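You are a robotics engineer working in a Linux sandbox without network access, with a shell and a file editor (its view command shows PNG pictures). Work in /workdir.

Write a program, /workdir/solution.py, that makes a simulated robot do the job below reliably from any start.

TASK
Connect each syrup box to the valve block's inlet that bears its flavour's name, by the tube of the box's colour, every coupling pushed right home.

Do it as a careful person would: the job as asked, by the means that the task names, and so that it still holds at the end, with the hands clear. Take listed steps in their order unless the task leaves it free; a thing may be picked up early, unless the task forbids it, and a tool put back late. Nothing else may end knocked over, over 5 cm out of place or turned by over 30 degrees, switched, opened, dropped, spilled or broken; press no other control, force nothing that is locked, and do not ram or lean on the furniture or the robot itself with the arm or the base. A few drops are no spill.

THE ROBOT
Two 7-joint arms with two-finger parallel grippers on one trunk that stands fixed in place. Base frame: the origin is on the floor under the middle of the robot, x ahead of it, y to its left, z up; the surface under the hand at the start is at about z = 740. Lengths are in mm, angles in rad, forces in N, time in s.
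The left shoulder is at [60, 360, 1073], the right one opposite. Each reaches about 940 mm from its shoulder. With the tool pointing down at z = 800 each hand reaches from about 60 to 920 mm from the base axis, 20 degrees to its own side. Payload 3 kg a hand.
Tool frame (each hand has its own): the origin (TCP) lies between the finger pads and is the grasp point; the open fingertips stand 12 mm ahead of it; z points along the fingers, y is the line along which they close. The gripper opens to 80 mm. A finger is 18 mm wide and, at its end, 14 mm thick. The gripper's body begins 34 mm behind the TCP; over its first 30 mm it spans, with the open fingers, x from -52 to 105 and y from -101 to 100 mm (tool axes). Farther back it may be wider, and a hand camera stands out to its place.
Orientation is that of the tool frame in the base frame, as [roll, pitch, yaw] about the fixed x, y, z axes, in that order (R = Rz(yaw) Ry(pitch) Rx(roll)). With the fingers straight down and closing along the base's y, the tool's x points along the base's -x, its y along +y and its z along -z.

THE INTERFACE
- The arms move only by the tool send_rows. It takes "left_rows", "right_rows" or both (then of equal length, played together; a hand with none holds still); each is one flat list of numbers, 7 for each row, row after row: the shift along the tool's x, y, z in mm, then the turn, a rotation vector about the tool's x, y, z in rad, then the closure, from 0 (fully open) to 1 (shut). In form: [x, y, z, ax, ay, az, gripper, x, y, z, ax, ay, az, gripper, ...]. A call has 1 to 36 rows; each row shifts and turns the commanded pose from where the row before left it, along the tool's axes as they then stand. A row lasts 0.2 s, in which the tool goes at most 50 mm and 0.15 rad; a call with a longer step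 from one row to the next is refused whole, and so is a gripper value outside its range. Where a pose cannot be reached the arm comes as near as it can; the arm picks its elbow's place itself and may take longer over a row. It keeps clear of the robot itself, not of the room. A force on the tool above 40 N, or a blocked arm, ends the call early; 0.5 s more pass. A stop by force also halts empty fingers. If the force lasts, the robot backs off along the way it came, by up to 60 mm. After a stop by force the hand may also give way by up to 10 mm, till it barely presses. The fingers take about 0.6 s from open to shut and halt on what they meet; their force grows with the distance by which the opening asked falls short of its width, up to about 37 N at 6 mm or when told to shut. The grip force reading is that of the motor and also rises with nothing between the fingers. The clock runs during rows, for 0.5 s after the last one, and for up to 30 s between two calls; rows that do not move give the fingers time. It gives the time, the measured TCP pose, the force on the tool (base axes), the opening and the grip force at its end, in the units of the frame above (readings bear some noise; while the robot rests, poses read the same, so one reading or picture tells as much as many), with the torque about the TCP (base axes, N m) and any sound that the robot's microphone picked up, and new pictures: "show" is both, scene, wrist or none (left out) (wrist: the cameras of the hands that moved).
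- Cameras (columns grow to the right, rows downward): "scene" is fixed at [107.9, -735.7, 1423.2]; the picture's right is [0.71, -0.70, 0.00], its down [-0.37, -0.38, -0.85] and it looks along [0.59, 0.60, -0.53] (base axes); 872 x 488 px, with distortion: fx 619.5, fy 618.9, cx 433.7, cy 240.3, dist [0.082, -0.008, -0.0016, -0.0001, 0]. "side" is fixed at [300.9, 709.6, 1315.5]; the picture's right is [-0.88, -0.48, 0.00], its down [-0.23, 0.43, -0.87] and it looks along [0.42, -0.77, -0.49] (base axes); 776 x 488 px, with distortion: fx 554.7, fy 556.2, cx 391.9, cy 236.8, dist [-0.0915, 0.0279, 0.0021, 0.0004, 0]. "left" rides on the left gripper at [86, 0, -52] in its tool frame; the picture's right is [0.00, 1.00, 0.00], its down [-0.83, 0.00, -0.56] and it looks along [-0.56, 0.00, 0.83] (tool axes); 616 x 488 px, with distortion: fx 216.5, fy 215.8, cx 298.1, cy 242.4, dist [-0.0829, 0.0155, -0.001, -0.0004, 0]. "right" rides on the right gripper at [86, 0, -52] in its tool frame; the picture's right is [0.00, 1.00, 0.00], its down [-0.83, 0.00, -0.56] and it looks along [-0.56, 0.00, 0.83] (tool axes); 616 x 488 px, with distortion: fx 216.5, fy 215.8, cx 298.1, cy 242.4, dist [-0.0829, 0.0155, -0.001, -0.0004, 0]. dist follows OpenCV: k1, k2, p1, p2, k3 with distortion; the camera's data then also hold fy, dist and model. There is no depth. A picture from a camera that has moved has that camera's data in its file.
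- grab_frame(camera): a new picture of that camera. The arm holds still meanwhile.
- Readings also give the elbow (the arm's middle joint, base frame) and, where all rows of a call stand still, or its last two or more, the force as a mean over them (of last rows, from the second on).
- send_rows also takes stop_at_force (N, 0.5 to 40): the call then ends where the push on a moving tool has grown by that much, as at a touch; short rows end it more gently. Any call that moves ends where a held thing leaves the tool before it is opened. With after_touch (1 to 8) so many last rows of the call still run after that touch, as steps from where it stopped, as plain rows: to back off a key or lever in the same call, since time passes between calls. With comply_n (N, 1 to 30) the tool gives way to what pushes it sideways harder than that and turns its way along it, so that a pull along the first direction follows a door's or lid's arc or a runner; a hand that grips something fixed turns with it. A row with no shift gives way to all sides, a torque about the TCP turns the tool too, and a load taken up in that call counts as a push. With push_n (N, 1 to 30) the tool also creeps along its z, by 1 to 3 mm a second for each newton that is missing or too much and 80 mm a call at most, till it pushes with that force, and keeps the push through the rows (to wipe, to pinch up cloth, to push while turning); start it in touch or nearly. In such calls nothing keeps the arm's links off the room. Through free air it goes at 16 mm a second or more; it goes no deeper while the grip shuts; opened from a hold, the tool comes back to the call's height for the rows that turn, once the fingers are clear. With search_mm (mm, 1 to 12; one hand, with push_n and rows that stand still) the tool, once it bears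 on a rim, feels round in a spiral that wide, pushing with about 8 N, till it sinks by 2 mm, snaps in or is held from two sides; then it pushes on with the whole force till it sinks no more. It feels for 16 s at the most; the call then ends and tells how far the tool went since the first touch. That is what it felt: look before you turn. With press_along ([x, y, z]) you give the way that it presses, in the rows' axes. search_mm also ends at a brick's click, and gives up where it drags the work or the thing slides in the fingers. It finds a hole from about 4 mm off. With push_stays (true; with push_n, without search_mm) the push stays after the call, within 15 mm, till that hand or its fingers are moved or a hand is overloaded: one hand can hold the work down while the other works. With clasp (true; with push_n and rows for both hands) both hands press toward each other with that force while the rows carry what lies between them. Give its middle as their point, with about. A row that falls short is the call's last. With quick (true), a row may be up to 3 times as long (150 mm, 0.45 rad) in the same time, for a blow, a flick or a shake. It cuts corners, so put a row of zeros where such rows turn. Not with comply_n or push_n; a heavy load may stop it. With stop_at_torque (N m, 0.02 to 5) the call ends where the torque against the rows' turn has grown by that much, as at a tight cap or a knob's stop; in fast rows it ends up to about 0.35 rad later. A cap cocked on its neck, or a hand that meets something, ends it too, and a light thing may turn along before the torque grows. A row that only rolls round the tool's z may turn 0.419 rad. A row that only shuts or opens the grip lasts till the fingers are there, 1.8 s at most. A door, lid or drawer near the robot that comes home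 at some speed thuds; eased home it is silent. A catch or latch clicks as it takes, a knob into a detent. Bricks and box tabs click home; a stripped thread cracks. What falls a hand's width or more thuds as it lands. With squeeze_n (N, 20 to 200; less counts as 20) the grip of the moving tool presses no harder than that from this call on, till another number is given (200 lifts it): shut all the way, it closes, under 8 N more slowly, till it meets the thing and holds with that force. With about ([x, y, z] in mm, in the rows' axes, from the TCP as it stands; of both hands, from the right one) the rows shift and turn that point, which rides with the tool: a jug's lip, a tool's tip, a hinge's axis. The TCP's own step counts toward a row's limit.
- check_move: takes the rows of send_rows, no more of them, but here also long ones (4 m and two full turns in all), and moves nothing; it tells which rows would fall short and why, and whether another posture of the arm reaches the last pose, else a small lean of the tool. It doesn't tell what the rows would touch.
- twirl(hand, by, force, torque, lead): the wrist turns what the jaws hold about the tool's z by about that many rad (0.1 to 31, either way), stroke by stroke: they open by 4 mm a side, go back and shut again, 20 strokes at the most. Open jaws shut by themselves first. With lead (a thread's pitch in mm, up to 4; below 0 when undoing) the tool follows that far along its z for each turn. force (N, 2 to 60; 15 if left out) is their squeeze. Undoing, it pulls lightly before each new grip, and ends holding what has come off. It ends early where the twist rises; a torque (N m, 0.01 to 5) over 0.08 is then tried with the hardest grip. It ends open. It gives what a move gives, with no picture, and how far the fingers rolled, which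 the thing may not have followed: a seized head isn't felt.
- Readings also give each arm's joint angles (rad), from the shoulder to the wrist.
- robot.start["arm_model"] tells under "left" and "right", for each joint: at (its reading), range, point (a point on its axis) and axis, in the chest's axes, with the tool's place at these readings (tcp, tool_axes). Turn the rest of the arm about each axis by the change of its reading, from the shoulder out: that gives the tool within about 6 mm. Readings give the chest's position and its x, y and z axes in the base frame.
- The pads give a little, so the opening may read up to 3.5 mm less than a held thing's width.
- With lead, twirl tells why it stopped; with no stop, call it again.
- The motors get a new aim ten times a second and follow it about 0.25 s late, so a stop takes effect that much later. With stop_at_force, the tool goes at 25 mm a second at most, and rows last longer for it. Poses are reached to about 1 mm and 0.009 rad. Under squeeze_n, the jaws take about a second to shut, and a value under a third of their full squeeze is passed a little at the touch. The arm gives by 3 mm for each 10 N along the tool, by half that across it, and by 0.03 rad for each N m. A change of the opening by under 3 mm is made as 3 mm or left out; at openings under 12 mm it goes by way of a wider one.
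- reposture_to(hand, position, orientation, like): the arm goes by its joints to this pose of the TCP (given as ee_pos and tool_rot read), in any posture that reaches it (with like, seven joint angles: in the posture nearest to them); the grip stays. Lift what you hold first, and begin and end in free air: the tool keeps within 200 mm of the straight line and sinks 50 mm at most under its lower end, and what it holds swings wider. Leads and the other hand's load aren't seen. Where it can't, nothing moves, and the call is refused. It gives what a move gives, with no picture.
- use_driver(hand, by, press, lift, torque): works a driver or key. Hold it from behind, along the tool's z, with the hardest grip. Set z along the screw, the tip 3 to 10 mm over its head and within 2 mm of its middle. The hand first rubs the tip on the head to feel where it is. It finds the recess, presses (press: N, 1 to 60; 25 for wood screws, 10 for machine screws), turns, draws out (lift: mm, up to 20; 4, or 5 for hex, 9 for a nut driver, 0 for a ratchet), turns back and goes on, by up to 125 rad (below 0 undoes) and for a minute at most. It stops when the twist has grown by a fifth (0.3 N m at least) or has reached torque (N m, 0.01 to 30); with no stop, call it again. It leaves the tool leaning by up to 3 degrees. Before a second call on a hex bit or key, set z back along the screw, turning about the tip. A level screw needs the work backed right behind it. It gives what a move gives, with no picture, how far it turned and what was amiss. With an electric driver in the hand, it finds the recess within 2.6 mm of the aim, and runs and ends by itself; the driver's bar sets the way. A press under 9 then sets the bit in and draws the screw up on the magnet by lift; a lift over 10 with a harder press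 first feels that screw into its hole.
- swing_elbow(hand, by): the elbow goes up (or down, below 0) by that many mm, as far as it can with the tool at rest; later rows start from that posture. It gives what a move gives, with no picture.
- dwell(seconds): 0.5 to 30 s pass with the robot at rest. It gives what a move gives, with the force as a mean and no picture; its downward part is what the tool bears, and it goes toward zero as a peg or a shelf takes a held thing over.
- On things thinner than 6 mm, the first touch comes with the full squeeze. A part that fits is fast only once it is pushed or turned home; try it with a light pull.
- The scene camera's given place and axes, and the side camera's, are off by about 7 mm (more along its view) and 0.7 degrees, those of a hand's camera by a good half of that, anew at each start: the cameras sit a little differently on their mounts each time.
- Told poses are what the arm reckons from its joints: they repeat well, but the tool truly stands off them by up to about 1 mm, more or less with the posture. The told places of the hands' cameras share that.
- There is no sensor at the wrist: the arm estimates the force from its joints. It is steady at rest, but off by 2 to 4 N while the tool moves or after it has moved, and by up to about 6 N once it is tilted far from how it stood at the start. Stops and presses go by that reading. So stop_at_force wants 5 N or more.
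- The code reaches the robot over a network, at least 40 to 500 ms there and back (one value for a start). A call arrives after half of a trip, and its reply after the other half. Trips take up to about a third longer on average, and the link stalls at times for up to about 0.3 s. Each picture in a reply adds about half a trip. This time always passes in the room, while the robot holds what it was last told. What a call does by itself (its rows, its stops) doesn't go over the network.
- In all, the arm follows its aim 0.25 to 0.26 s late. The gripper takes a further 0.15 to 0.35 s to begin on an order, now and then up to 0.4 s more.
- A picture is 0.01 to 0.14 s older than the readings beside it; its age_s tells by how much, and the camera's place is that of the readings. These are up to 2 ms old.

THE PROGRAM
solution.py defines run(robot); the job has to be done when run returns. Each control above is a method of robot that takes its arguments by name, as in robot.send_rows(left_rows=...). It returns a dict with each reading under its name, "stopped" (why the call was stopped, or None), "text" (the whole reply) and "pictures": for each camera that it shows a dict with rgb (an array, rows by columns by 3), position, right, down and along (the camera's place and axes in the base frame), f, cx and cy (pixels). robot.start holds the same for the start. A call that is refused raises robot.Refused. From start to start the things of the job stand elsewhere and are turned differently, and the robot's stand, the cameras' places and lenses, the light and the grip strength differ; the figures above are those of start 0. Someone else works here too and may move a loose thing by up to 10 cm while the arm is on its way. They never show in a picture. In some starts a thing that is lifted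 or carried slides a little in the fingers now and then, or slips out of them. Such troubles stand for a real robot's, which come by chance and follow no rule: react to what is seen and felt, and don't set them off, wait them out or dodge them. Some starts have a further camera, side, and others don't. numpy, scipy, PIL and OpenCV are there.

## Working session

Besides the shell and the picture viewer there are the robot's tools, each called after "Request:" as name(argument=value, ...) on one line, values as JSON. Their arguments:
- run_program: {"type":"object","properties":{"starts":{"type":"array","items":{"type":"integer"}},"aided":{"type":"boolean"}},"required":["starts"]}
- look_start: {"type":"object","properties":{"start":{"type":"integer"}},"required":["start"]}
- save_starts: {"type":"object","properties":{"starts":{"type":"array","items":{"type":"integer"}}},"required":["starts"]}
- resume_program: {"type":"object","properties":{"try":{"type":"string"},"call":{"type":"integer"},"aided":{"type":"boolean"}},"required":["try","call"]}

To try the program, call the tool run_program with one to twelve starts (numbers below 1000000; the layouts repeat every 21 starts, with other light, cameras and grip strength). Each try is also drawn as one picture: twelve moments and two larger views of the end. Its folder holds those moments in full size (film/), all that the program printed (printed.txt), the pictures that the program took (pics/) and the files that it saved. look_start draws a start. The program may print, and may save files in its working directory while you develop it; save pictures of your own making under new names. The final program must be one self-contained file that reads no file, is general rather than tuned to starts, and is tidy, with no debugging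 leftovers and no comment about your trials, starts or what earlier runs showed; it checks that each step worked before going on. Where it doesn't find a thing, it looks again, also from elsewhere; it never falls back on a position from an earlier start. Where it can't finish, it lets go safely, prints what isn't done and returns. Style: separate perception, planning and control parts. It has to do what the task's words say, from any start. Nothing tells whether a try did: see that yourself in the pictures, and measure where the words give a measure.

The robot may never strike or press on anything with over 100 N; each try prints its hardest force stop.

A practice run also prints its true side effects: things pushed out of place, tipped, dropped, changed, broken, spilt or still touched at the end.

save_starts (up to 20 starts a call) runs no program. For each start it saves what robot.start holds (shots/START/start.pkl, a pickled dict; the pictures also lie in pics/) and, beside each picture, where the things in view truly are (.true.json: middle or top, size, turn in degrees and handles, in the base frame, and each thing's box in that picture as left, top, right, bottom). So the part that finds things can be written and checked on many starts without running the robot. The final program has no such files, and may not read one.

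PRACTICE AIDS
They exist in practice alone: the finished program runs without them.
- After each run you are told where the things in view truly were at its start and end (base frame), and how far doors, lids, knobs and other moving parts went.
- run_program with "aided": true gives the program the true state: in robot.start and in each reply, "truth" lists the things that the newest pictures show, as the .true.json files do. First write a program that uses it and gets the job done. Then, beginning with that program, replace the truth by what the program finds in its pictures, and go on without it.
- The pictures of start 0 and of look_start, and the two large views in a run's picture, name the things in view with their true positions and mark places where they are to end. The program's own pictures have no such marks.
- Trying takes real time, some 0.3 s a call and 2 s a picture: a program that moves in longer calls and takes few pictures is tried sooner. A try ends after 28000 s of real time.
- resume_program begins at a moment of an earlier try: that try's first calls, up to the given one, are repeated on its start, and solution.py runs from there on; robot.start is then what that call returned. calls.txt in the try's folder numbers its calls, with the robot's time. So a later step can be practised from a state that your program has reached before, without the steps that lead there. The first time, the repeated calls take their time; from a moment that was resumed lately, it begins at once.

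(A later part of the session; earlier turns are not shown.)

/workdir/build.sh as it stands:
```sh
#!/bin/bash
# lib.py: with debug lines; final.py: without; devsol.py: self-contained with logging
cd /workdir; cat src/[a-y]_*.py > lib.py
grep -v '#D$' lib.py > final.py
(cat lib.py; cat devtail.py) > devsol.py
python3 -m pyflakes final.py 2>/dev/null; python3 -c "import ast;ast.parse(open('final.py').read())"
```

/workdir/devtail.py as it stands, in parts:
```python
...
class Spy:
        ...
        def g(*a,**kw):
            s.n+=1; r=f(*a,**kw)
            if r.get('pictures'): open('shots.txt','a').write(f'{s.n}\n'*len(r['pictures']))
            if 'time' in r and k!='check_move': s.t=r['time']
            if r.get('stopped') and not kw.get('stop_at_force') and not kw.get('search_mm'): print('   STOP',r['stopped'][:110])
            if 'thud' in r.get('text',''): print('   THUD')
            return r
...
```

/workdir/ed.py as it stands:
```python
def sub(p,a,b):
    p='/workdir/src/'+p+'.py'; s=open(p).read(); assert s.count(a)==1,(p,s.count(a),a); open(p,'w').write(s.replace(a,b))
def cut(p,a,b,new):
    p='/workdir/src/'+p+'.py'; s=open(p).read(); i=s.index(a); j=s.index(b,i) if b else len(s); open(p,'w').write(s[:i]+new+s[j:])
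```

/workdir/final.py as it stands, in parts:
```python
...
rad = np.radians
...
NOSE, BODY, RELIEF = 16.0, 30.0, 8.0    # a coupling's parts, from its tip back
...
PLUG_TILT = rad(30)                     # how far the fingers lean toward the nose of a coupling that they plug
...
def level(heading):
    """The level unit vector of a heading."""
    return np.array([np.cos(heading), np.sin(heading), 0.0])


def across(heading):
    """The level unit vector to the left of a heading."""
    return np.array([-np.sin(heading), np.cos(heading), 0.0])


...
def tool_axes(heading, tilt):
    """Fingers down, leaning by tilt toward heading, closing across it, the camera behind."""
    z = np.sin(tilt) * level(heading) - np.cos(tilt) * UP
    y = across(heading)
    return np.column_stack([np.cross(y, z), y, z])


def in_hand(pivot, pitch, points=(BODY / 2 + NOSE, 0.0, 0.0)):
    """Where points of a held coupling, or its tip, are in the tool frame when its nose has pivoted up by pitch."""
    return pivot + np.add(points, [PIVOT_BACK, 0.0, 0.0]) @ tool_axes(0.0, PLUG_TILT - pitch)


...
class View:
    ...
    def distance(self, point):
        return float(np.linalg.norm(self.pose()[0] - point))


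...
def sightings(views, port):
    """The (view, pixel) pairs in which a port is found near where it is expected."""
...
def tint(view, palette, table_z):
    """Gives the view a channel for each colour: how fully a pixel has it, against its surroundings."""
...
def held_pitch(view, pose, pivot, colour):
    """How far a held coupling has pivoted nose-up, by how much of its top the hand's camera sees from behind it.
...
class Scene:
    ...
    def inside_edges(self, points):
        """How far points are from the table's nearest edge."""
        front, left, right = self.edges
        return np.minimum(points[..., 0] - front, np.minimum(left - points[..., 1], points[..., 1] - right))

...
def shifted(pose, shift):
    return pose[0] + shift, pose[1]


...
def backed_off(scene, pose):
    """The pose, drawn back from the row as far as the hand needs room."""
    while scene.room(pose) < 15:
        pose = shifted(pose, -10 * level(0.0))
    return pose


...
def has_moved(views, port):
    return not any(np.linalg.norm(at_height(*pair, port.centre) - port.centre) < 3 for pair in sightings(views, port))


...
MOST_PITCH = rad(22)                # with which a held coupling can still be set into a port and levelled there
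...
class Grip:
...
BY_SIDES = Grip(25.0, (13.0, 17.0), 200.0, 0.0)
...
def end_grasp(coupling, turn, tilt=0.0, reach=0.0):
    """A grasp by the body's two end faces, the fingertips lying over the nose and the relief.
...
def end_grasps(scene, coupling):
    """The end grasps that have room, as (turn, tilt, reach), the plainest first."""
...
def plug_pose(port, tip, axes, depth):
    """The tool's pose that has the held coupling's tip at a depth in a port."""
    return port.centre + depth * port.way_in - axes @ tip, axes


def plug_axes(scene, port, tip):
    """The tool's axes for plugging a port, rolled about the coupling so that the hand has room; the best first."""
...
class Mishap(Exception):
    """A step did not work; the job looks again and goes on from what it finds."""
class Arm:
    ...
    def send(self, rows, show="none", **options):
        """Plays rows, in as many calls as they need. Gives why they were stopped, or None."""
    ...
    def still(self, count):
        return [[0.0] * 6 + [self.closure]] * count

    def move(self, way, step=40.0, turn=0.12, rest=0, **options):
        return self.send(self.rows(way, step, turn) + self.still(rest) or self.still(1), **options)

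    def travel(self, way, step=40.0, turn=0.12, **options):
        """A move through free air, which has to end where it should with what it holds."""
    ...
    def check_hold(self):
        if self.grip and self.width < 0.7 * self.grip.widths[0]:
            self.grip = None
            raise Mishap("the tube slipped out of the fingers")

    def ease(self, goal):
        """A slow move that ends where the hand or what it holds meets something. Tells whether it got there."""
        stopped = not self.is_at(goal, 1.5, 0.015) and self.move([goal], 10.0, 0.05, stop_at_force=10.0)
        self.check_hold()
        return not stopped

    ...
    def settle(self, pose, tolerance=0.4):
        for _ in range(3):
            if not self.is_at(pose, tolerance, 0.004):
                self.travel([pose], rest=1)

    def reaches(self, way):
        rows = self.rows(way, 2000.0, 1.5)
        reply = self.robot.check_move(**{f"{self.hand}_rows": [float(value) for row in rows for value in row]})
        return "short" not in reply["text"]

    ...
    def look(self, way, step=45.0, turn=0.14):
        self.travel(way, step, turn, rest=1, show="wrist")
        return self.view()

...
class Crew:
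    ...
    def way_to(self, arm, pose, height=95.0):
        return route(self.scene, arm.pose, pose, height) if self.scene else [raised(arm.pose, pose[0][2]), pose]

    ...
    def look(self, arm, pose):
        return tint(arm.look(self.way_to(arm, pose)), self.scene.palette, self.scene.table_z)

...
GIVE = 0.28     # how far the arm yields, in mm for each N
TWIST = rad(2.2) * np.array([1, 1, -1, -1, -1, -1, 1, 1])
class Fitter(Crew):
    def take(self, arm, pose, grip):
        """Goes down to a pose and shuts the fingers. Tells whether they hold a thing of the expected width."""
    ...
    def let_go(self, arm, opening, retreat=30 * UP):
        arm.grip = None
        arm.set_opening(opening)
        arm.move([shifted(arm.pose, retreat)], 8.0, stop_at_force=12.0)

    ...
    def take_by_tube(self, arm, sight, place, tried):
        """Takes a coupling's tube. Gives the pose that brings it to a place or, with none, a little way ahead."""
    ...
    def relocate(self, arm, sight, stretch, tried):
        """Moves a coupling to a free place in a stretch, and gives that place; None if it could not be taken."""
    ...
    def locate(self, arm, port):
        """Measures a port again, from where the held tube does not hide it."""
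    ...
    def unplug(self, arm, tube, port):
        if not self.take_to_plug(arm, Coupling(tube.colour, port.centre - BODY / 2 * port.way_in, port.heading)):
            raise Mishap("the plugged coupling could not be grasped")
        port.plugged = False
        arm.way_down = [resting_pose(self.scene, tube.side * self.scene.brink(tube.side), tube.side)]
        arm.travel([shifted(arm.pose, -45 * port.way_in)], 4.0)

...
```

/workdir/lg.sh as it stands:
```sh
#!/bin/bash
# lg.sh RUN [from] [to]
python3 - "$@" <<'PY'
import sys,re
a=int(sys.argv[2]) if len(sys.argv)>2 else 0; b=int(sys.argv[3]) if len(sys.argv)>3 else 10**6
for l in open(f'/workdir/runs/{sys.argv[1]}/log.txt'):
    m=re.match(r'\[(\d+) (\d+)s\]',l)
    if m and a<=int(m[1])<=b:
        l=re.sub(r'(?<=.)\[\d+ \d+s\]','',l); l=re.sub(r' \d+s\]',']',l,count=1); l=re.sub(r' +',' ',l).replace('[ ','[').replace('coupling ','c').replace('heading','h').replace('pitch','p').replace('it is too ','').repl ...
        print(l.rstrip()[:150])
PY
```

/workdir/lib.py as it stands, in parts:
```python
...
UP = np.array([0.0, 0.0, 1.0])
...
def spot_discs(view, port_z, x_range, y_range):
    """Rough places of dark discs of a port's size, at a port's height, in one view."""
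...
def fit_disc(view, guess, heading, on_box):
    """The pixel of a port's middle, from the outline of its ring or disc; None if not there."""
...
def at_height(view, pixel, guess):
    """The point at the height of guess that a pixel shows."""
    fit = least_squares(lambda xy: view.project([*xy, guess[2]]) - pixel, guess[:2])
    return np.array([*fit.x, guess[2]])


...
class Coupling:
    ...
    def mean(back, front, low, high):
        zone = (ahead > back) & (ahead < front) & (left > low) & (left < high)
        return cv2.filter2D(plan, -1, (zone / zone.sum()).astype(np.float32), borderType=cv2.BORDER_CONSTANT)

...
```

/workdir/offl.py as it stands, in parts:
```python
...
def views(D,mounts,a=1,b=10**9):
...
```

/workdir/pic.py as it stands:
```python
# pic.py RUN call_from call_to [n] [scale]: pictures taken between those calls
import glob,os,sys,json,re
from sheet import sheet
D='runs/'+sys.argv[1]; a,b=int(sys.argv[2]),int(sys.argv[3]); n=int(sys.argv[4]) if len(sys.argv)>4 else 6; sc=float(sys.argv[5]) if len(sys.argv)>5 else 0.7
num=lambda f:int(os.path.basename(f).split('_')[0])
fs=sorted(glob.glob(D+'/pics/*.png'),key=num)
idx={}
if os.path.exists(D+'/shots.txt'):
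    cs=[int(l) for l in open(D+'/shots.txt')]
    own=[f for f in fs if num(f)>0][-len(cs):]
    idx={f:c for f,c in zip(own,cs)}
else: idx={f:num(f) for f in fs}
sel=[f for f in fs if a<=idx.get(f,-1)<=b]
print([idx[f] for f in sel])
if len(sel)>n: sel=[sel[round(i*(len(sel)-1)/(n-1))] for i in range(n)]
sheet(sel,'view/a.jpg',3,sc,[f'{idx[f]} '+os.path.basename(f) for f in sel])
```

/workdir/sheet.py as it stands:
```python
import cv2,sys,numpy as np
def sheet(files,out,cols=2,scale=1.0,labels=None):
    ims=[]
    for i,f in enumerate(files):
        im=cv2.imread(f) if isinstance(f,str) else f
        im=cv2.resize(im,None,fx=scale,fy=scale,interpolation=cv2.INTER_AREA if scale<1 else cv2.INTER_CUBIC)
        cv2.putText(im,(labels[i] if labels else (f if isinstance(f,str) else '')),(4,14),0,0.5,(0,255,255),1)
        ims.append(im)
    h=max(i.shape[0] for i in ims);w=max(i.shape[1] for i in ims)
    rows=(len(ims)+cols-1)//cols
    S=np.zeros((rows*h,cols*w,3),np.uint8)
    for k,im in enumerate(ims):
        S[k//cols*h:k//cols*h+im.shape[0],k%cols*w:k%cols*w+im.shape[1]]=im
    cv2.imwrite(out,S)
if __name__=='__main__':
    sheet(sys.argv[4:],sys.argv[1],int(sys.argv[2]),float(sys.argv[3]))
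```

```bash
cd /workdir && cat src/h_arm.py devtail.py setstate.sh; grep -n "def held_pitch" -A32 src/e_tubes.py
```

```text
# ---------------------------------------------------------------------------------------------
# Control: one arm
# ---------------------------------------------------------------------------------------------

class Mishap(Exception):
    """A step did not work; the job looks again and goes on from what it finds."""


class Arm:
    def __init__(self, robot, hand, mounts):
        self.robot, self.hand, self.mounts = robot, hand, mounts
        self.side, self.reply, self.closure = SIDE[hand], robot.start, 1.0
        self.grip = None            # the kind of grip with which the fingers hold something
        self.pivot = None           # where a coupling that is held to be plugged may pivot, in the tool frame
        self.way_down = None        # poses that lead to where what is held can be let go
        self.heard_snap = False

    def reading(self, name):
        return np.asarray(self.reply[f"{self.hand}_{name}"], float)

    @property
    def pose(self):
        return self.reading("ee_pos"), Rotation.from_euler("xyz", self.reading("tool_rot")).as_matrix()

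    @property
    def force(self):
        return self.reading("ft_force")

    @property
    def width(self):
        return float(self.reading("gripper_width"))

    def is_at(self, pose, distance, angle):
        return np.linalg.norm(self.pose[0] - pose[0]) < distance and np.allclose(self.pose[1], pose[1], atol=angle)

    def rows(self, way, step, turn):
        rows, here = [], self.pose
        for goal in way:
            if np.linalg.norm(goal[0] - here[0]) < 0.01 and np.allclose(goal[1], here[1], atol=1e-4):
                continue
            for pose in between(here, goal, step, turn):
                rows.append([*here[1].T @ (pose[0] - here[0]),
                             *Rotation.from_matrix(here[1].T @ pose[1]).as_rotvec(), self.closure])
                here = pose
        return rows

    def send(self, rows, show="none", **options):
        """Plays rows, in as many calls as they need. Gives why they were stopped, or None."""
        for first in range(0, len(rows), 36):
            flat = [float(value) for row in rows[first:first + 36] for value in row]
            self.reply = self.robot.send_rows(**{f"{self.hand}_rows": flat}, **options,
                                              show=show if first + 36 >= len(rows) else "none")
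            self.heard_snap |= "snap" in self.reply["text"]
            if self.reply["stopped"]:
                break
        return self.reply["stopped"]

    def still(self, count):
        return [[0.0] * 6 + [self.closure]] * count

    def move(self, way, step=40.0, turn=0.12, rest=0, **options):
        return self.send(self.rows(way, step, turn) + self.still(rest) or self.still(1), **options)

    def travel(self, way, step=40.0, turn=0.12, **options):
        """A move through free air, which has to end where it should with what it holds."""
        stopped = self.move(way, step, turn, **options)
        self.check_hold()
        if stopped:
            raise Mishap(f"the {self.hand} arm was stopped: {stopped}")
        if np.linalg.norm(self.pose[0] - way[-1][0]) > 25:
            raise Mishap(f"the {self.hand} arm fell short")

    def check_hold(self):
        if self.grip and self.width < 0.7 * self.grip.widths[0]:
            self.grip = None
            raise Mishap("the tube slipped out of the fingers")

    def ease(self, goal):
        """A slow move that ends where the hand or what it holds meets something. Tells whether it got there."""
        stopped = not self.is_at(goal, 1.5, 0.015) and self.move([goal], 10.0, 0.05, stop_at_force=10.0)
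        self.check_hold()
        return not stopped

    def draw(self, goal):
        """A slow move that drags a tube. Where the tube catches, it eases off and tries from aside."""
        for aside in ([-20, 0, 15], [-20, 0, 25], [45, 0, -10], [-45, 0, 20]):
            back = unit(self.pose[0] - goal[0] + 1e-6)
            if self.ease(goal):
                return
            print("  the tube caught", self.pose[0].round(), self.force)  #D
            self.ease(shifted(self.pose, 25 * back))
            self.ease(shifted(self.pose, aside))
        raise Mishap("the tube is caught on something")

    def settle(self, pose, tolerance=0.4):
        for _ in range(3):
            if not self.is_at(pose, tolerance, 0.004):
                self.travel([pose], rest=1)

    def reaches(self, way):
        rows = self.rows(way, 2000.0, 1.5)
        reply = self.robot.check_move(**{f"{self.hand}_rows": [float(value) for row in rows for value in row]})
        return "short" not in reply["text"]

    def straighten(self, pose):
        """Brings the arm to a pose near by in a posture like that of the start."""
        like = [float(angle) for angle in self.robot.start[f"{self.hand}_joint angles"]]
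        try:
            self.reply = self.robot.reposture_to(hand=self.hand, like=like, position=pose[0].tolist(),
                                                 orientation=Rotation.from_matrix(pose[1]).as_euler("xyz").tolist())
        except self.robot.Refused as refusal:
            print(f"The {self.hand} arm keeps its posture: {refusal}")

    @property
    def twist(self):
        """How far the upper arm is rolled away from the plain posture with the elbow on top."""
        return abs(self.reading("joint angles")[2])

    def set_opening(self, opening, **options):
        self.closure = 1 - opening / 80
        return self.send(self.still(1), **options)

    def view(self):
        reply = self.reply if self.hand in self.reply["pictures"] else self.robot.grab_frame(camera=self.hand)
        return View(reply["pictures"][self.hand], self.hand, self.mounts, self.width)

    def look(self, way, step=45.0, turn=0.14):
        self.travel(way, step, turn, rest=1, show="wrist")
        return self.view()


import sys,types,pickle,builtins
np.set_printoptions(precision=1,suppress=True,linewidth=200)
class Spy:
    def __init__(s,robot,n=0): s._r=robot; s.n=n; s.start=robot.start; s.t=robot.start['time']; s.Refused=robot.Refused
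    def __getattr__(s,k):
        f=getattr(s._r,k)
        def g(*a,**kw):
            s.n+=1; r=f(*a,**kw)
            if r.get('pictures'): open('shots.txt','a').write(f'{s.n}\n'*len(r['pictures']))
            if 'time' in r and k!='check_move': s.t=r['time']
            if r.get('stopped') and not kw.get('stop_at_force') and not kw.get('search_mm'): print('   STOP',r['stopped'][:110])
            if 'thud' in r.get('text',''): print('   THUD')
            return r
        return g
def begin(robot,state=None):
    m=types.ModuleType('lib'); sys.modules['lib']=m
    for c in (Port,Coupling,Tube,Scene,Grip): c.__module__='lib'; setattr(m,c.__name__,c)
    st=pickle.load(open(state,'rb')) if state else dict(n=0)
    spy=Spy(robot,st['n']); job=Job(spy)
    if state:
        spy.start=dict(robot.start); spy.start['left_joint angles']=[0.243,0.232,0.08,1.571,-0.019,1.339,0.326]; spy.start['right_joint angles']=[0.065,-0.068,0.021,2.051,0.002,1.159,0.086]
        job.mounts.update(st['mounts']); job.scene=st['scene']
        for k,a in job.arms.items(): a.closure=st['arms'][k]['closure']
    log=open('log.txt','a')
    def pr(*a,**k):
        builtins.print(f'[{spy.n} {spy.t:.0f}s]',*a,flush=True,file=log,**k)
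        if a and str(a[0]).startswith(('Looking','Not done','Giving','While','The ')): builtins.print(f'[{spy.n}]',str(a[0])[:90])
    begin.__globals__['print']=pr
    def peek(arm):
        r=robot.grab_frame(camera='scene'); spy.n+=1; open('shots.txt','a').write(f'{spy.n}\n')
        pr('    peek',arm.pose[0].round(),' '.join(t['name'][0]+'%d,%d,%d'%(t['centre'][0],t['centre'][1],t['centre'][2]-740) for t in r.get('truth',[]) if 'coupling' in t['name'] and not (abs(t['centre'][2]-792)<3 and t['centre'][0]>740)))
    if PEEK: job.spy=peek
    def save():
        pickle.dump(dict(n=spy.n,mounts=job.mounts,scene=job.scene,arms={k:dict(closure=a.closure) for k,a in job.arms.items()}),open(f'state{spy.n}.pkl','wb')); pr('saved')
    job.save=save
    return spy,job
def run(robot):
    spy,job=begin(robot,STATE)
    try:
        if not STATE:
            job.survey()
            print(job.scene.middle,np.array(job.scene.edges))
        job.work()
    finally:
        job.finish()
PEEK=True
STATE=None
#!/bin/bash
# setstate.sh RUN N [extra python]
cp devsol.py solution.py
echo "STATE='/workdir/runs/$1/state$2.pkl'" >> solution.py
[ -n "$3" ] && cat $3 >> solution.py
true
167:def held_pitch(view, pose, pivot, colour):
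168-    """How far a held coupling has pivoted nose-up, by how much of its top the hand's camera sees from behind it.
169-
170-    Small angles are lost in the blur of its outline, and count as none.
171-    """
172-    rim = [(BODY / 2, aside, over) for aside, over in ((-5.0, 5.9), (0.0, 7.7), (5.0, 5.9))]
173-    pitches = rad(np.arange(-10.0, 50.0, 0.5))
174-    rims = pose[0] + np.array([in_hand(pivot, pitch, rim) for pitch in pitches]) @ pose[1].T
175-    pitch = pitches[0] + rad(0.5) * np.minimum.accumulate(view.sample(rims, view.tints[colour]).max(1)).sum()
176-    print(f"  held pitch {np.degrees(pitch):.1f}")  #D
177-    return pitch - rad(2) if pitch > rad(6) else 0.0
178-
179-
180-def plan_views(views, grid):
181-    """For each colour, how fully the points of a level grid have it, mostly by near views from steeply above."""
182-    rays = np.array([view.pose()[0] for view in views])[:, None, None] - grid
183-    weights = (200 * np.maximum(rays[..., 2], 0) / (rays ** 2).sum(-1)) ** 6 * [view.sees(grid) for view in views]
184-    return sum(weight * [view.sample(grid, channel) for channel in view.tints]
185-               for view, weight in zip(views, weights)) / (weights.sum(0) + 1e-9)
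186-
187-
188-def best_run(gain):
189-    """The unbroken run of cells, one in each column, that gathers the most, as rows and columns."""
190-    total, came, steps = np.zeros(gain.shape), np.zeros(gain.shape, int), np.arange(-2, 3)
191-    rows = np.clip(np.arange(len(gain))[:, None] + steps, 0, len(gain) - 1)
192-    for j in range(1, gain.shape[1]):
193-        options = total[rows, j - 1] - 0.03 * steps ** 2
194-        came[:, j] = rows[np.arange(len(gain)), options.argmax(1)]
195-        total[:, j] = np.maximum(options.max(1) + gain[:, j], 0)
196-    (i, j), cells = np.unravel_index(total.argmax(), total.shape), []
197-    while total[i, j] > 0:
198-        cells.append((i, j))
199-        i, j = came[i, j], j - 1
```

```bash
cd /workdir; for s in 128 145; do grep -E "scan|== tube|THUD|caught" runs/040_start$s/log.txt | cut -c1-130 | sed -n 7,60p; echo; done | sed -e 's/[0-9]~\(\[[0-9, ]*\]\)\?:[-0-9,/]* \?//g' | head -100
```

```text
[190 449s] == tube 2
[327 798s] scan 2:678,-364 
[327 798s] == tube 2
[394 968s] scan 2:681,-369 
[394 968s] == tube 2
[458 1141s] scan 2:681,-368 
[458 1141s] == tube 2
[521 1317s] scan 2:681,-370 
[521 1317s] == tube 2
[582 1474s] scan 2:681,-371 
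[582 1474s] == tube 2
[643 1638s] scan 2:681,-369 
[643 1638s] == tube 1
[703 1844s] scan 2:680,-366 
[703 1844s] == tube 1
[762 2048s] scan 2:679,-293 
[762 2048s] == tube 4
[813 2232s] scan 2:666,-357 
[841 2297s] scan 2:655,-305 
[841 2297s] == tube 1
[900 2502s] scan 2:648,-245 
[900 2502s] == tube 4
[953 2686s] scan 2:598,-288 
[953 2686s] == tube 4
[1011 2878s] scan 2:548,-295 
[1011 2878s] == tube 1
[1081 3107s] scan 2: 
[1081 3107s] == tube 4
[1130 3289s] scan 2: 
[1130 3289s] == tube 4
[1187 3489s] scan 2: 
[1187 3489s] == tube 4
[1243 3687s] scan 2: 
[1243 3687s] == tube 1
[1302 3893s] scan 2: 
[1302 3893s] == tube 1
[1346 4047s] scan 2: 
[1346 4047s] == tube 0
[1397 4229s] scan 2: 
[1397 4229s] == tube 0
[1438 4380s] scan 2: 
[1438 4380s] == tube 0
[1527 4644s] scan 2: 
[1527 4644s] == tube 0

[185 475s] == tube 2
[349 928s] scan 2:631,-364 
[349 928s] == tube 2
[414 1115s] scan 2:626,-364 
[414 1115s] == tube 2
[479 1290s] scan 2:628,-365 
[479 1290s] == tube 2
[545 1471s] scan 2:628,-364 
[545 1471s] == tube 2
[607 1631s] scan 2:624,-364 
[607 1631s] == tube 2
[669 1805s] scan 2:629,-364 
[669 1805s] == tube 1
[726 2009s] scan 2:629,-363 
[726 2009s] == tube 1
[800 2256s] scan 2: 
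[800 2256s] == tube 1
[859 2467s] scan 2: 
[859 2467s] == tube 1
[908 2659s] scan 2: 
[908 2659s] == tube 1
[987 2908s] scan 2: 
[987 2908s] == tube 1
[1047 3120s] scan 2: 
[1047 3120s] == tube 4
```

```bash
cd /workdir && cp -r src src_v8 && cat ed.py && python3 - <<'EOF'
from ed import sub
sub('c_ports', '''def facing_views(views, port, least):''', '''def port_places(views, port):
    """Where each of some views shows a port, which may have been pushed back or aside a little."""
    (x, y, z), places = port.centre, []
    for view in views:
        guesses = [port.centre] + spot_discs(view, z, (x - 15, x + 40), (y - 20, y + 21))
        found = next(filter(None, (fit_disc(view, guess, port.heading, port.on_box) for guess in guesses)), None)
        if found:
            places.append(at_height(view, found[0], port.centre))
    return places


def place_inlets(views, inlets):
    """Shifts and turns all inlets as one, to where the views show the open ones."""
    old, new = np.array([(inlet.centre, place) for inlet in inlets if not inlet.plugged
                         for place in port_places(views, inlet)]).transpose(1, 0, 2)
    turn = float(np.angle(np.vdot(*((points - points.mean(0)) @ [1, 1j, 0] for points in (old, new))) + 1))
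    for inlet in inlets:
        inlet.centre = new.mean(0) + Rotation.from_rotvec(turn * UP).apply(inlet.centre - old.mean(0))
        inlet.heading += turn


def facing_views(views, port, least):''')
EOF
```

```text
def sub(p,a,b):
    p='/workdir/src/'+p+'.py'; s=open(p).read(); assert s.count(a)==1,(p,s.count(a),a); open(p,'w').write(s.replace(a,b))
def cut(p,a,b,new):
    p='/workdir/src/'+p+'.py'; s=open(p).read(); i=s.index(a); j=s.index(b,i) if b else len(s); open(p,'w').write(s[:i]+new+s[j:])
```

```bash
cd /workdir && python3 - <<'EOF'
from ed import sub,cut
sub('j_hands','''                places = [at_height(*pair, port.centre) for pair in sightings(views, port)]
''','''                places = port_places(views, port)
''')
sub('j_hands','''                if len(places) > 1:
                    port.centre = np.mean(places, axis=0)
                    return
''','''                if len(places) > 1:
                    if port.on_box:
                        port.centre = np.mean(places, axis=0)
                    else:
                        place_inlets(views, self.scene.inlets)
                        print("  inlets", [inlet.centre[:2].round(1) for inlet in self.scene.inlets], np.degrees(port.heading))  #D
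                    return
''')
cut('j_hands','    def set_in(self','    def unplug(self','''    def offer_up(self, arm, colour, port, axes):
        """Brings the held coupling before a port, and gives the angle by which it has pivoted in the fingers."""
        before = shifted(plug_pose(port, in_hand(arm.pivot, 0.0), axes, -50), 25 * UP)
        far = np.linalg.norm(arm.pose[0] - before[0]) > 70
        view = arm.look(self.way_to(arm, before, 120.0 * far), 20.0, 0.08)
        pitch = held_pitch(tint(view, self.scene.palette, self.scene.table_z), arm.pose, arm.pivot, colour)
        if pitch > MOST_PITCH:
            raise Mishap("the coupling has turned in the fingers")
        return pitch

    def set_in(self, arm, port, axes, pitch, search):
        """Feels the held coupling's tip into a port. Gives the force that the arm reads with no push."""
        near, nearer = (plug_pose(port, in_hand(arm.pivot, pitch), axes, depth) for depth in (-30, -8))
        arm.travel([near], 20.0, rest=1)
        unloaded, arm.heard_snap = arm.force, False
        if not arm.move([nearer], 5.0, stop_at_force=10.0, rest=1):
            arm.settle(nearer)
            unloaded = arm.force
        arm.send(arm.still(3), push_n=8.0, search_mm=search, press_along=(axes.T @ port.way_in).tolist())
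        return unloaded

    def push_home(self, arm, port, axes, unloaded, pushes):
        """Levels a coupling whose tip is in a port, and pushes. Tells whether it snapped in; if not, draws it back.

        Where the tip has stayed on the rim it is not pushed, which would only turn the coupling in the fingers.
        """
        def offset():
            """Where the hand has got to: how deep, how far aside and how far up."""
            return (arm.pose[0] - plug_pose(port, tip, axes, 0.0)[0]) @ frame

        def press(push, twist=()):
            """Steers the force toward a straight push; twisting takes the friction out. Tells if it was stopped."""
            to_tool = arm.pose[1].T
            rows = [[*to_tool @ (GIVE * (arm.force - unloaded + push * port.way_in)), 0, 0, 0, 1.0]]
            rows += [[0, 0, 0, *to_tool @ (angle * port.way_in), 1.0] for angle in twist]
            stopped = arm.send(rows + arm.still(2), about=tip.tolist())
            arm.check_hold()
            log.append(f"{offset()[0]:.1f}/{(arm.force - unloaded) @ port.way_in:.0f}{'!' * ('snap' in arm.reply['text'])}")  #D
            return stopped

        tip, frame = in_hand(arm.pivot, 0.0), axes @ tool_axes(0.0, PLUG_TILT).T
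        depth, aside, up = offset()
        log = [f"found {depth:.1f} off {np.array([0, aside, up]).round(1)}"]  #D
        if depth > 8.5 or (depth > 2 and abs(aside) < 2.6):
            if abs(up) > 2.5 and not arm.heard_snap:
                lifts = -up - SPRING_BACK * np.sign(up), -up
                arm.move([shifted(arm.pose, lift * frame[:, 2]) for lift in lifts], 1.5, stop_at_force=15.0, rest=1)
            for _ in range(3):
                if offset()[0] < 9 and not arm.heard_snap:
                    press(9.0, TWIST)
            depth = offset()[0]
            for push in pushes:
                if arm.heard_snap or depth < 7.8 or offset()[0] > min(depth + 8, NOSE + 7) or press(push, TWIST):
                    break
        if arm.heard_snap:
            press(10.0)
            press(0.0)
        else:
            arm.travel([shifted(arm.pose, -(offset()[0] + 30) * port.way_in)], 4.0)
        print('   ', *log, arm.heard_snap)  #D
        return arm.heard_snap

    def plug(self, arm, tube, port):
        """Plugs the held coupling. One that came up aslant is pushed gently, as it would jam and shove the port."""
        tip = in_hand(arm.pivot, 0.0)
        for attempt, search in enumerate((6.0, 11.0, 8.0)):
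            if port.on_box or attempt:
                self.locate(arm, port)
            axes = next((axes for axes in plug_axes(self.scene, port, tip)[:8]
                         if arm.reaches([plug_pose(port, tip, axes, depth) for depth in (-30, NOSE + 12)])), None)
            if axes is None:
                raise Mishap("the port is out of reach")
            pitch = self.offer_up(arm, tube.colour, port, axes)
            unloaded = self.set_in(arm, port, axes, pitch, search)
            if self.push_home(arm, port, axes, unloaded, PUSHES if pitch < rad(8) else PUSHES[:2]):
                port.plugged = True
                return self.let_go(arm, BY_SIDES.opening, -50 * axes[:, 2])
        raise Mishap("the coupling did not snap into the port")

''')
sub('j_hands','''GIVE = 0.28     # how far the arm yields, in mm for each N
''','''GIVE = 0.28         # how far the arm yields, in mm for each N
SPRING_BACK = 3.5   # how far a held coupling's tip yields before it pivots
PUSHES = 13, 15, 16, 17, 18, 19, 20, 21, 22
''')
cut('j_hands','    def slide_out(self','    def relocate(self','''    def take_astride(self, arm, coupling):
        """Takes a coupling by its end faces with a loop between the fingers. Gives a pose a little way ahead."""
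        for grasp in end_grasps(self.scene, coupling)[:4]:
            pose = end_grasp(coupling, *grasp)
            goal = backed_off(self.scene, shifted(pose, 50 * level(coupling.heading) + 3 * UP))
            if self.scene.inside_edges(goal[0]) > 40 and arm.reaches(self.way_to(arm, pose) + [goal]):
                print("  astride", np.degrees(grasp[:2]).round())  #D
                return goal if self.take(arm, pose, ASTRIDE) else None
        return None

    def slide_out(self, arm, sight, tried):
        """Slides a coupling out from under a loop, by the tube behind it if the fingers can get at that."""
        goal = self.take_by_tube(arm, sight, None, tried) or self.take_astride(arm, sight.coupling)
        if goal:
            arm.ease(shifted(arm.pose, 4 * UP))
            arm.ease(goal)
            self.let_go(arm, arm.grip.opening)

''')
sub('g_grasps','''BY_TUBE = Grip(''','''ASTRIDE = Grip(78.0, (26.0, 39.0), 20.0, 2.0)
BY_TUBE = Grip(''')
EOF
./build.sh && awk 'length>120' final.py; python3 t_names.py; cat offl.py | head -40
```

```text
from lib import *
import json,glob,os,pickle
np.set_printoptions(precision=1,suppress=True,linewidth=200)
def views(D,mounts,a=1,b=10**9):
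    out=[]
    for f in sorted(glob.glob(D+'/pics/*.png'),key=lambda f:int(os.path.basename(f).split('_')[0])):
        n,h=os.path.basename(f)[:-4].split('_')[:2]
        if h in SIDE and a<=int(n)<=b:
            d=json.load(open(f[:-4]+'.json')); d['rgb']=cv2.imread(f)[:,:,::-1]
            v=View(d,h,mounts); v.n=int(n); out.append(v)
    return out
```

```bash
cd /workdir && ls runs/040_start128/pics | sed -n 1,8p; cat > t_block.py <<'EOF'
from offl import *
import sys,copy
def load(run,n):
    return pickle.load(open(f'runs/{run}/state{n}.pkl','rb'))
def pics(run,a,b):
    D='runs/'+run; num=lambda f:int(os.path.basename(f).split('_')[0])
    fs=sorted(glob.glob(D+'/pics/*.png'),key=num); cs=[int(l) for l in open(D+'/shots.txt')]
    own=[f for f in fs if num(f)>0][-len(cs):]
    sel=[num(f) for f,c in zip(own,cs) if a<=c<=b]
    return sel[0],sel[-1]
if __name__=='__main__':
  for run,n,spans in (('040_start128',251,[(307,310),(373,376),(438,441),(500,503)]),('040_start145',0,[(393,396),(459,462),(525,528)])):
    if not n: n=max(int(f.split('state')[1][:-4]) for f in glob.glob(f'runs/{run}/state*.pkl') if int(f.split('state')[1][:-4])<300)
    st=load(run,n); sc=st['scene']; port=sc.tubes[2].inlet
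    print(run,[i.centre for i in sc.inlets],np.degrees(port.heading))
    for a,b in spans:
        vs=views('runs/'+run,st['mounts'],*pics(run,a,b))
        print([p-port.centre for p in port_places(vs,port)])
        place_inlets(vs[:2],sc.inlets)
        print('   ',[i.centre for i in sc.inlets],np.degrees(port.heading).round(1))
        print('    left',[[(p-i.centre)[:2] for p in port_places(vs[2:],i)] for i in sc.inlets])
  st=load('040_start127',1003); sc=st['scene']
  c=Coupling(0,np.array([706.3,270.8,748.7]),rad(91))
  print([np.degrees(g[:2]).round() for g in end_grasps(sc,c)], sc.face_x, [b.centre for b in sc.boxes])
EOF
python3 t_block.py
```

```text
000_left.json
000_left.png
000_right.json
000_right.png
000_scene.json
000_scene.png
000_side.json
000_side.png
040_start128 [array([795.2, -15.6, 792. ]), array([795.3, -57.6, 792. ]), array([795.4, -99.7, 792. ]), array([ 795.3, -141.7,  792. ]), array([ 795.4, -183.7,  792. ])] 0.04812501810201412
[array([13.1, -7.4,  0. ]), array([13.1, -7.1,  0. ]), array([12.2, -7.7,  0. ]), array([13. , -7.7,  0. ])]
    [array([796.6, -23. , 792. ]), array([799.6, -64.9, 792. ]), array([ 802.6, -106.9,  792. ]), array([ 805.5, -148.8,  792. ]), array([ 808.5, -190.7,  792. ])] 4.0
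    left [[array([-0.8, -0.9]), array([-0.1, -0.4])], [array([-0.8, -0.8]), array([-0.1, -0.4])], [array([-0.9, -0.8])], [array([-0.7, -0.7]), array([-0. , -0.7])], [array([-0.9, -0.8]), array([-0. , -0.7])]]
[array([ 1.8, -1.5,  0. ]), array([ 1.3, -1.8,  0. ]), array([ 2.5, -1.3,  0. ]), array([ 1.6, -1.9,  0. ])]
    [array([796.4, -24.6, 792. ]), array([799.8, -66.6, 792. ]), array([ 803.3, -108.4,  792. ]), array([ 806.6, -150.3,  792. ]), array([ 810.1, -192.2,  792. ])] 4.7
    left [[array([0.2, 0.2]), array([-0.3, -0.3])], [array([0.2, 0.2]), array([-0.3, -0.3])], [array([0.2, 0.1])], [array([ 0.3, -0. ]), array([ 0. , -0.4])], [array([1. , 0.4]), array([-0. , -0.4])]]
[array([ 0.7, -0.3,  0. ]), array([1.1, 0.2, 0. ]), array([ 1.1, -0.2,  0. ]), array([ 0.3, -0.5,  0. ])]
    [array([797. , -24.4, 792. ]), array([800.5, -66.3, 792. ]), array([ 804.1, -108.2,  792. ]), array([ 807.5, -150. ,  792. ]), array([ 811. , -191.9,  792. ])] 4.8
    left [[array([0.2, 0.1]), array([-0.4, -0.5])], [array([ 0.2, -0. ]), array([-0.6, -0.7])], [array([ 0.2, -0.1])], [array([ 0.4, -0.3]), array([-0.3, -0.8])], [array([ 0.2, -0.5]), array([-0.6, -0.8])]]
[array([ 3.8, -2.8,  0. ]), array([ 4.2, -2.6,  0. ]), array([ 3.6, -2.7,  0. ]), array([ 3.8, -3.2,  0. ])]
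    [array([797.1, -27.2, 792. ]), array([801.6, -69. , 792. ]), array([ 806.1, -110.8,  792. ]), array([ 810.5, -152.6,  792. ]), array([ 815. , -194.4,  792. ])] 6.1
    left [[array([-0.7, -0.4]), array([-0.2, -0.3])], [array([-0.5, -0.2]), array([-0.2, -0.4])], [array([-0.4, -0.2])], [array([-0.5, -0.3]), array([ 0. , -0.7])], [array([-0.4, -0.3]), array([-0.2, -0.7])]]
040_start145 [array([795.4, -16.4, 792.4]), array([795.4, -58.4, 792.5]), array([ 795.4, -100.4,  792.5]), array([ 795.4, -142.4,  792.5]), array([ 795.5, -184.4,  792.5])] 0.02331394549695748
[array([ 7.2, -4.9,  0. ]), array([ 7.3, -5. ,  0. ]), array([ 8. , -4.8,  0. ])]
    [array([795.4, -21.7, 792.4]), array([797.2, -63.6, 792.5]), array([ 799. , -105.5,  792.5]), array([ 800.9, -147.5,  792.5]), array([ 802.8, -189.4,  792.5])] 2.5
    left [[array([0.8, 0.6]), array([0.9, 0.8])], [array([0.6, 0.3]), array([0.9, 0.6])], [array([0.7, 0.3])], [array([0.8, 0.3]), array([0.8, 0.3])], [array([0.8, 0.2])]]
[array([-0.5, -0.4,  0. ]), array([0.6, 0.6, 0. ])]
    [array([796.1, -21.4, 792.4]), array([797.8, -63.4, 792.5]), array([ 799.4, -105.3,  792.5]), array([ 801.1, -147.2,  792.5]), array([ 802.8, -189.2,  792.5])] 2.3
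    left [[array([-0.1,  0.4]), array([-0. ,  0.5])], [array([0. , 0.4]), array([0. , 0.4])], [array([0.2, 0.3])], [array([0.5, 0.3]), array([0.4, 0.4])], [array([0.6, 0.4])]]
[array([ 6.6, -3.8,  0. ]), array([ 7.7, -3.6,  0. ]), array([ 7.4, -3.4,  0. ]), array([ 7.5, -3.8,  0. ])]
    [array([796.1, -25.5, 792.4]), array([799.5, -67.4, 792.5]), array([ 803. , -109.2,  792.5]), array([ 806.4, -151. ,  792.5]), array([ 809.9, -192.9,  792.5])] 4.7
    left [[array([0.2, 0.6]), array([0.6, 0.2])], [array([0. , 0.3]), array([0.5, 0.1])], [array([0.2, 0.4])], [array([0.1, 0.2]), array([ 0.5, -0.1])], [array([0.3, 0.2]), array([ 0.4, -0.2])]]
[array([-90.,   0.]), array([-90.,  10.]), array([-97.,   0.]), array([-83.,   0.]), array([-90.,  20.]), array([-97.,  10.]), array([-83.,  10.]), array([-90.,  26.]), array([-97.,  20.]), array([-83.,  20.]), array([-90.,  30.]), array([-97.,  26.]), array([-83.,  26.]), array([-90.,  33.]), array([-97.,  30.]), array([-83.,  30.]), array([-97.,  33.]), array([-83.,  33.])] 794.7064807214732 [array([795.3, 349.8, 792.7]), array([795.2, 239.7, 792.7]), array([795.1, 129.7, 792.7]), array([ 794.7, -230.3,  792.7]), array([ 798.5, -339.6,  792.7])]
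```

```bash
cd /workdir && echo "PEEK=False" > nopeek.py && ./setstate.sh 040_start127 1003 nopeek.py && tail -3 solution.py
```

```text
STATE=None
STATE='/workdir/runs/040_start127/state1003.pkl'
PEEK=False
```

Request:
resume_program(try="040_start127", call=1003, aided=true)

```text
start 127: the program ran to its end; ended at 3523 s after 131 calls; force stops 0; side effects: none; picture: runs/041_start127/film.png
truly, at the start (base frame, mm): red tube middle [733.0, 67.0, 744.0]; red coupling middle [746.0, 340.0, 748.0], turned 90.0 degrees; red coupling middle [720.0, -207.0, 748.0], turned 6.0 degrees; yellow tube middle [618.0, -88.0, 744.0]; yellow coupling middle [573.0, 182.0, 748.0], turned 11.0 degrees; yellow coupling middle [661.0, -359.0, 748.0], turned -175.0 degrees; green tube middle [762.0, -54.0, 744.0]; green coupling middle [760.0, 220.0, 748.0], turned 87.0 degrees; green coupling middle [762.0, -328.0, 748.0], turned 9.0 degrees; blue tube middle [707.0, -56.0, 744.0]; blue coupling middle [705.0, 218.0, 748.0], turned 22.0 degrees; blue coupling middle [707.0, -331.0, 748.0], turned 13.0 degrees; purple tube middle [662.0, 11.0, 744.0]; purple coupling middle [656.0, 285.0, 748.0], turned 4.0 degrees; purple coupling middle [670.0, -263.0, 748.0], turned 171.0 degrees; tonic syrup box middle [880.0, 240.0, 840.0], turned -90.0 degrees
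truly, at the end (base frame, mm): red tube middle [662.0, 190.0, 771.0]; red coupling middle [785.0, 34.0, 792.0], turned 35.0 degrees; red coupling middle [784.0, 351.0, 792.0], turned 101.0 degrees; yellow tube middle [667.0, 117.0, 777.0]; yellow coupling middle [781.0, 246.0, 792.0], turned -88.0 degrees; yellow coupling middle [785.0, -50.0, 792.0], turned -117.0 degrees; green tube middle [655.0, 0.0, 765.0]; green coupling middle [784.0, 131.0, 792.0], turned -90.0 degrees; green coupling middle [785.0, -134.0, 792.0], turned -91.0 degrees; blue tube middle [650.0, -121.0, 768.0]; blue coupling middle [784.0, -230.0, 791.0], turned 73.0 degrees; blue coupling middle [785.0, -8.0, 792.0], turned 143.0 degrees; purple tube middle [655.0, -215.0, 766.0]; purple coupling middle [788.0, -340.0, 792.0], turned 73.0 degrees; purple coupling middle [785.0, -92.0, 792.0], turned -123.0 degrees
```

```bash
cd /workdir; ./lg.sh 041_start127 | cut -c1-170; ls -la --time-style=full-iso runs/041_start127 | head -20
```

```text
[1003] saved
[1014] scan 0~:721,-270/707,275
[1014] == shift 0 1 493 None 1
[1017] c0 at [706.1 270.8 748.7], h 91 p 0: near the row
[1018] astride [-90 0]
[1021] grip [1.3 0.1 -1.3] [2 0.7 3.5] 28.2
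[1028] c0 at [710.5 300.4 748.7], h 90 p 0: near the row
[1031] -> [675 508] by [-90 0]
[1035] grip [0.4 -0.2 -1.4] [0 1.3 2.5] 28.2
[1042] saved
[1053] scan 0~:713,-33/674,509
[1053] == tube 0
[1057] c0 at [673.2 507.8 748.7], h 94 p 0: None
[1065] grip [0.1 0.4 -0.7] [-3.4 2.7 1.1] 14.8
[1075] rolls [(24, 0), (35, -6), (40, 6)]
[1077] held p 4.7
[1091] found 11.9 off [0 -0.4 -1.4] 12.3/-12 12.8/-11 13.3/-14 13.7/-15 15.3/-12 17.8/-11! 17.8/-11 17.8/-2 True
[1093] saved
[1098] c0 at [624.5 454.7 748.7], h 77 p 0: None
[1104] grip [0.2 0.1 0.3] [-1.9 1.4 0.2] 15.2
[1106] port off by []
[1107] port off by []
[1108] port off by []
[1109] port off by [array([-0.4, 0.2, 0 ])]
[1109] rolls [(0, 0), (6, -6), (6, 6)]
[1111] held p 1.7
[1120] found 11.0 off [0 0.9 0.4] 12.1/-8 12.7/-14 15.3/-3! 16.3/-8 16.3/-1 True
[1122] saved
[1133] scan
total 1540
drwxr-xr-x   4 agent agent    4096 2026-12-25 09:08:54.463004636 +0000 .
drwxr-xr-x 144 agent agent    4096 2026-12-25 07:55:58.586820069 +0000 ..
-rw-r--r--   1 agent agent   25820 1970-01-01 00:00:00.000000000 +0000 calls.txt
drwxr-xr-x   2 agent agent    4096 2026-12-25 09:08:54.451004635 +0000 film
-rw-r--r--   1 agent agent 1392093 1970-01-01 00:00:00.000000000 +0000 film.png
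-rw-r--r--   1 agent agent    1409 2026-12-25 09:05:49.994996855 +0000 log.txt
drwxr-xr-x   2 agent agent    4096 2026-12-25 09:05:16.455112625 +0000 pics
-rw-r--r--   1 agent agent       0 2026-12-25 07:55:58.898794711 +0000 printed.txt
-rw-r--r--   1 agent agent     265 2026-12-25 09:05:16.462995441 +0000 shots.txt
-rw-r--r--   1 agent agent  105844 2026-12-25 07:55:58.593687383 +0000 solution.py
-rw-r--r--   1 agent agent    6737 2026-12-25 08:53:03.277472456 +0000 state1003.pkl
-rw-r--r--   1 agent agent    6771 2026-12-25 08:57:43.819375825 +0000 state1042.pkl
-rw-r--r--   1 agent agent    2015 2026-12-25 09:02:57.990398698 +0000 state1093.pkl
-rw-r--r--   1 agent agent    1885 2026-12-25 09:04:49.544949078 +0000 state1122.pkl
```

```bash
cd /workdir && python3 pic.py 041_start127 1106 1111 6 0.8; grep -h "port off" runs/037_*/log.txt | awk '{print ($0 ~ /\[\]$/) ? "none" : "seen"}' | sort | uniq -c; grep -c "" final.py; grep -n "print(" final.py
```

```text
[1106, 1107, 1108, 1109, 1111]
     54 none
     66 seen
2022
1068:def footprint(coupling, ahead, aside, height=0.0, step=2.5):
1076:    return np.concatenate([footprint(coupling, (-24, 8), aside, height) for aside in ((-reach, -9), (9, reach))])
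1080:    return footprint(coupling, (-135, -90), (-32, 32), height, 4.0)
1085:    return sight.overhung(scene, footprint(sight.coupling, (-38, 38), (-10, 10)))
1148:        body, fingers = footprint(place, (-22, 28), (-8, 8), step=4), footprint(place, (-26, 14), (-28, 28), step=4)
1185:                or sight.overhung(scene, footprint(spot, (-18, 18), (-23, 23), step=4))):
1189:        beside = np.concatenate([footprint(spot, (-10, 10), aside) for aside in ((-23, -5), (5, 23))])
1204:                or sight.overhung(scene, footprint(spot, (ahead, ahead + 10), (-20, 20)))):
1517:            print(f"The {self.hand} arm keeps its posture: {refusal}")
1603:                    print(f"The port of box {tube.colour + 1} from the left is not in sight.")
1899:            print(f"While putting a tube down: {mishap}.")
1996:                print(f"Looking again, since {mishap}.")
2006:                print(f"The {arm.hand} arm is not parked: {mishap}.")
2008:            print("Not done: no tube is connected.")
2012:                print(f"Not done: the tube of box {tube.colour + 1} from the left is not in its {name}.")
2020:        print(f"Giving up: {mishap}.")
```

View /workdir/view/a.jpg

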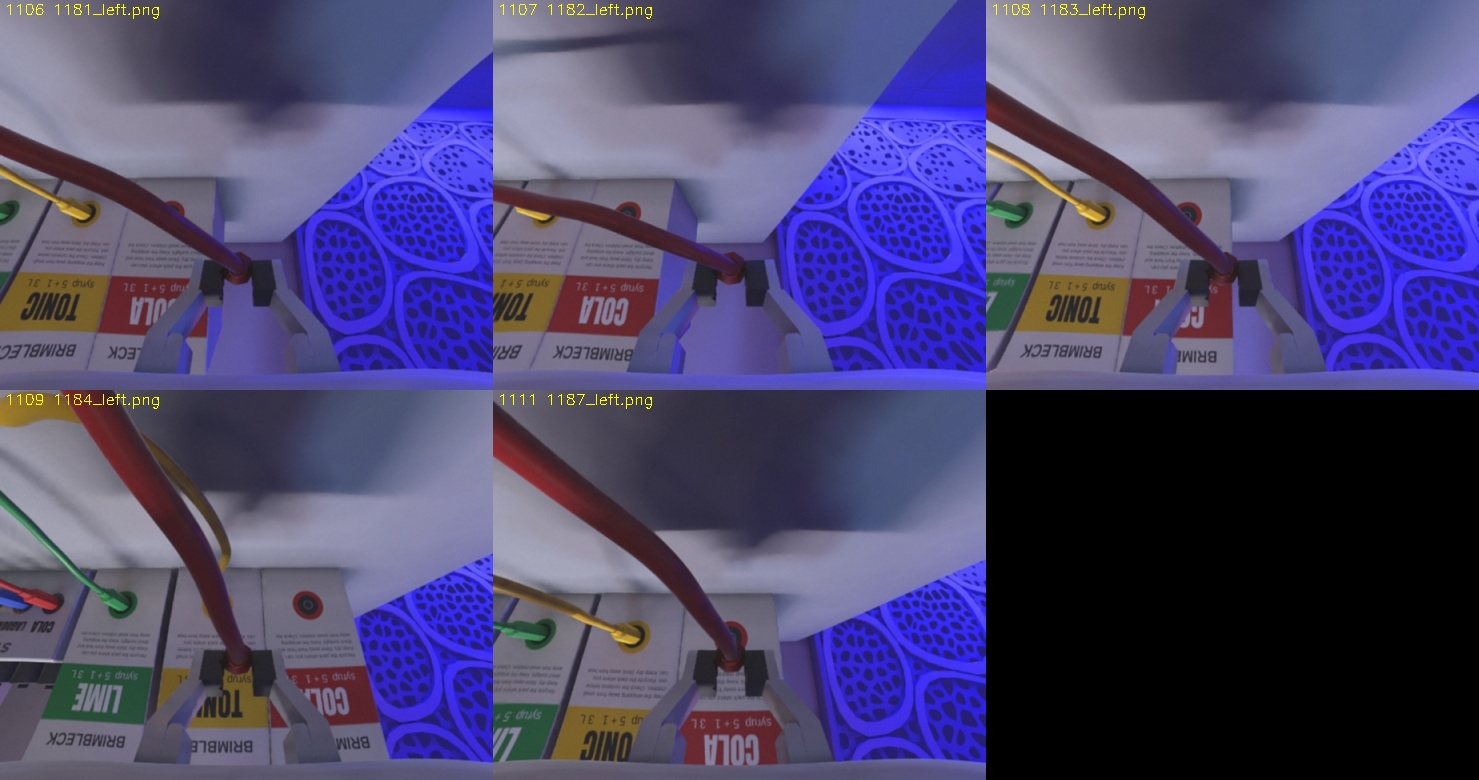

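```bash
cd /workdir && python3 - <<'EOF'
from ed import sub,cut
cut('j_hands','    def locate(self','    def offer_up(self','''    def locate(self, arm, port):
        """Measures a port again, from where the held tube does not hide it."""
        axes = tool_axes(port.heading, PLUG_TILT)
        nearer = np.sign((arm.pose[0] - port.centre) @ across(port.heading)) or arm.side
        views, places = [], []
        for offset in np.array([80, 125, 45, -80]) * nearer:
            place = port.centre - 95 * port.way_in + offset * across(port.heading) + 70 * UP
            pose = backed_off(self.scene, (place, axes))
            if arm.side * pose[0][1] > -165 and len(places) < 2:
                views.append(arm.look(self.way_to(arm, pose, 120.0), 25.0))
                places = port_places(views, port)
                print(f"  port off by {[(place - port.centre).round(1) for place in places]}")  #D
                if places and np.linalg.norm(np.mean(places, axis=0) - port.centre) < 3.5:
                    return
        if not places:
            raise Mishap("the port is not where it was")
        if port.on_box:
            port.centre = np.mean(places, axis=0)
        else:
            place_inlets(views, self.scene.inlets)
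            print("  inlets", [inlet.centre[:2].round(1) for inlet in self.scene.inlets], np.degrees(port.heading))  #D

''')
sub('i_eyes','''            if not tube.box.plugged and has_moved(views, tube.box):''','''            if not tube.box.plugged and (tube.tries or has_moved(views, tube.box)):''')
EOF
./build.sh && awk 'length>120' final.py; python3 t_names.py; cat > t_loc.py <<'EOF'
# false sightings of the wider search, on the locate pictures of a normal batch
from t_block import *
import re
bad=n=0
for run in ['037_start105','037_start108','037_start110','037_start113','037_start116','037_start121']:
    L=open(f'runs/{run}/log.txt').read().split('\n')
    sts=sorted(int(f.split('state')[1][:-4]) for f in glob.glob(f'runs/{run}/state*.pkl'))
    for l in L:
        if 'port off' in l:
            c=int(l[1:].split()[0]); st=load(run,max(s for s in sts if s<c)); sc=st['scene']
            vs=views('runs/'+run,st['mounts'],*pics(run,c,c))
            for p in sc.boxes+sc.inlets:
                if not p.plugged and vs[0].distance(p.centre)<330:
                    for q in port_places(vs,p):
                        n+=1; d=np.linalg.norm(q-p.centre)
                        if d>2.5: bad+=1; print(run,c,p.on_box,p.centre,q-p.centre,vs[0].distance(p.centre))
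print(n,bad)
EOF
time python3 t_loc.py
```

```text
037_start108 561 True [789.8 356.8 791.6] [2.7 2.8 0. ] 314.5813454072334
100 1
real	0m2.483s
user	0m2.409s
sys	0m0.059s
```

```bash
cd /workdir && cp -r src src_v9 && cp final.py solution.py && cp final.py final_v9.py && python3 -c "import ast;ast.parse(open('solution.py').read())" && grep -c "#D" solution.py
```

```text
0
```

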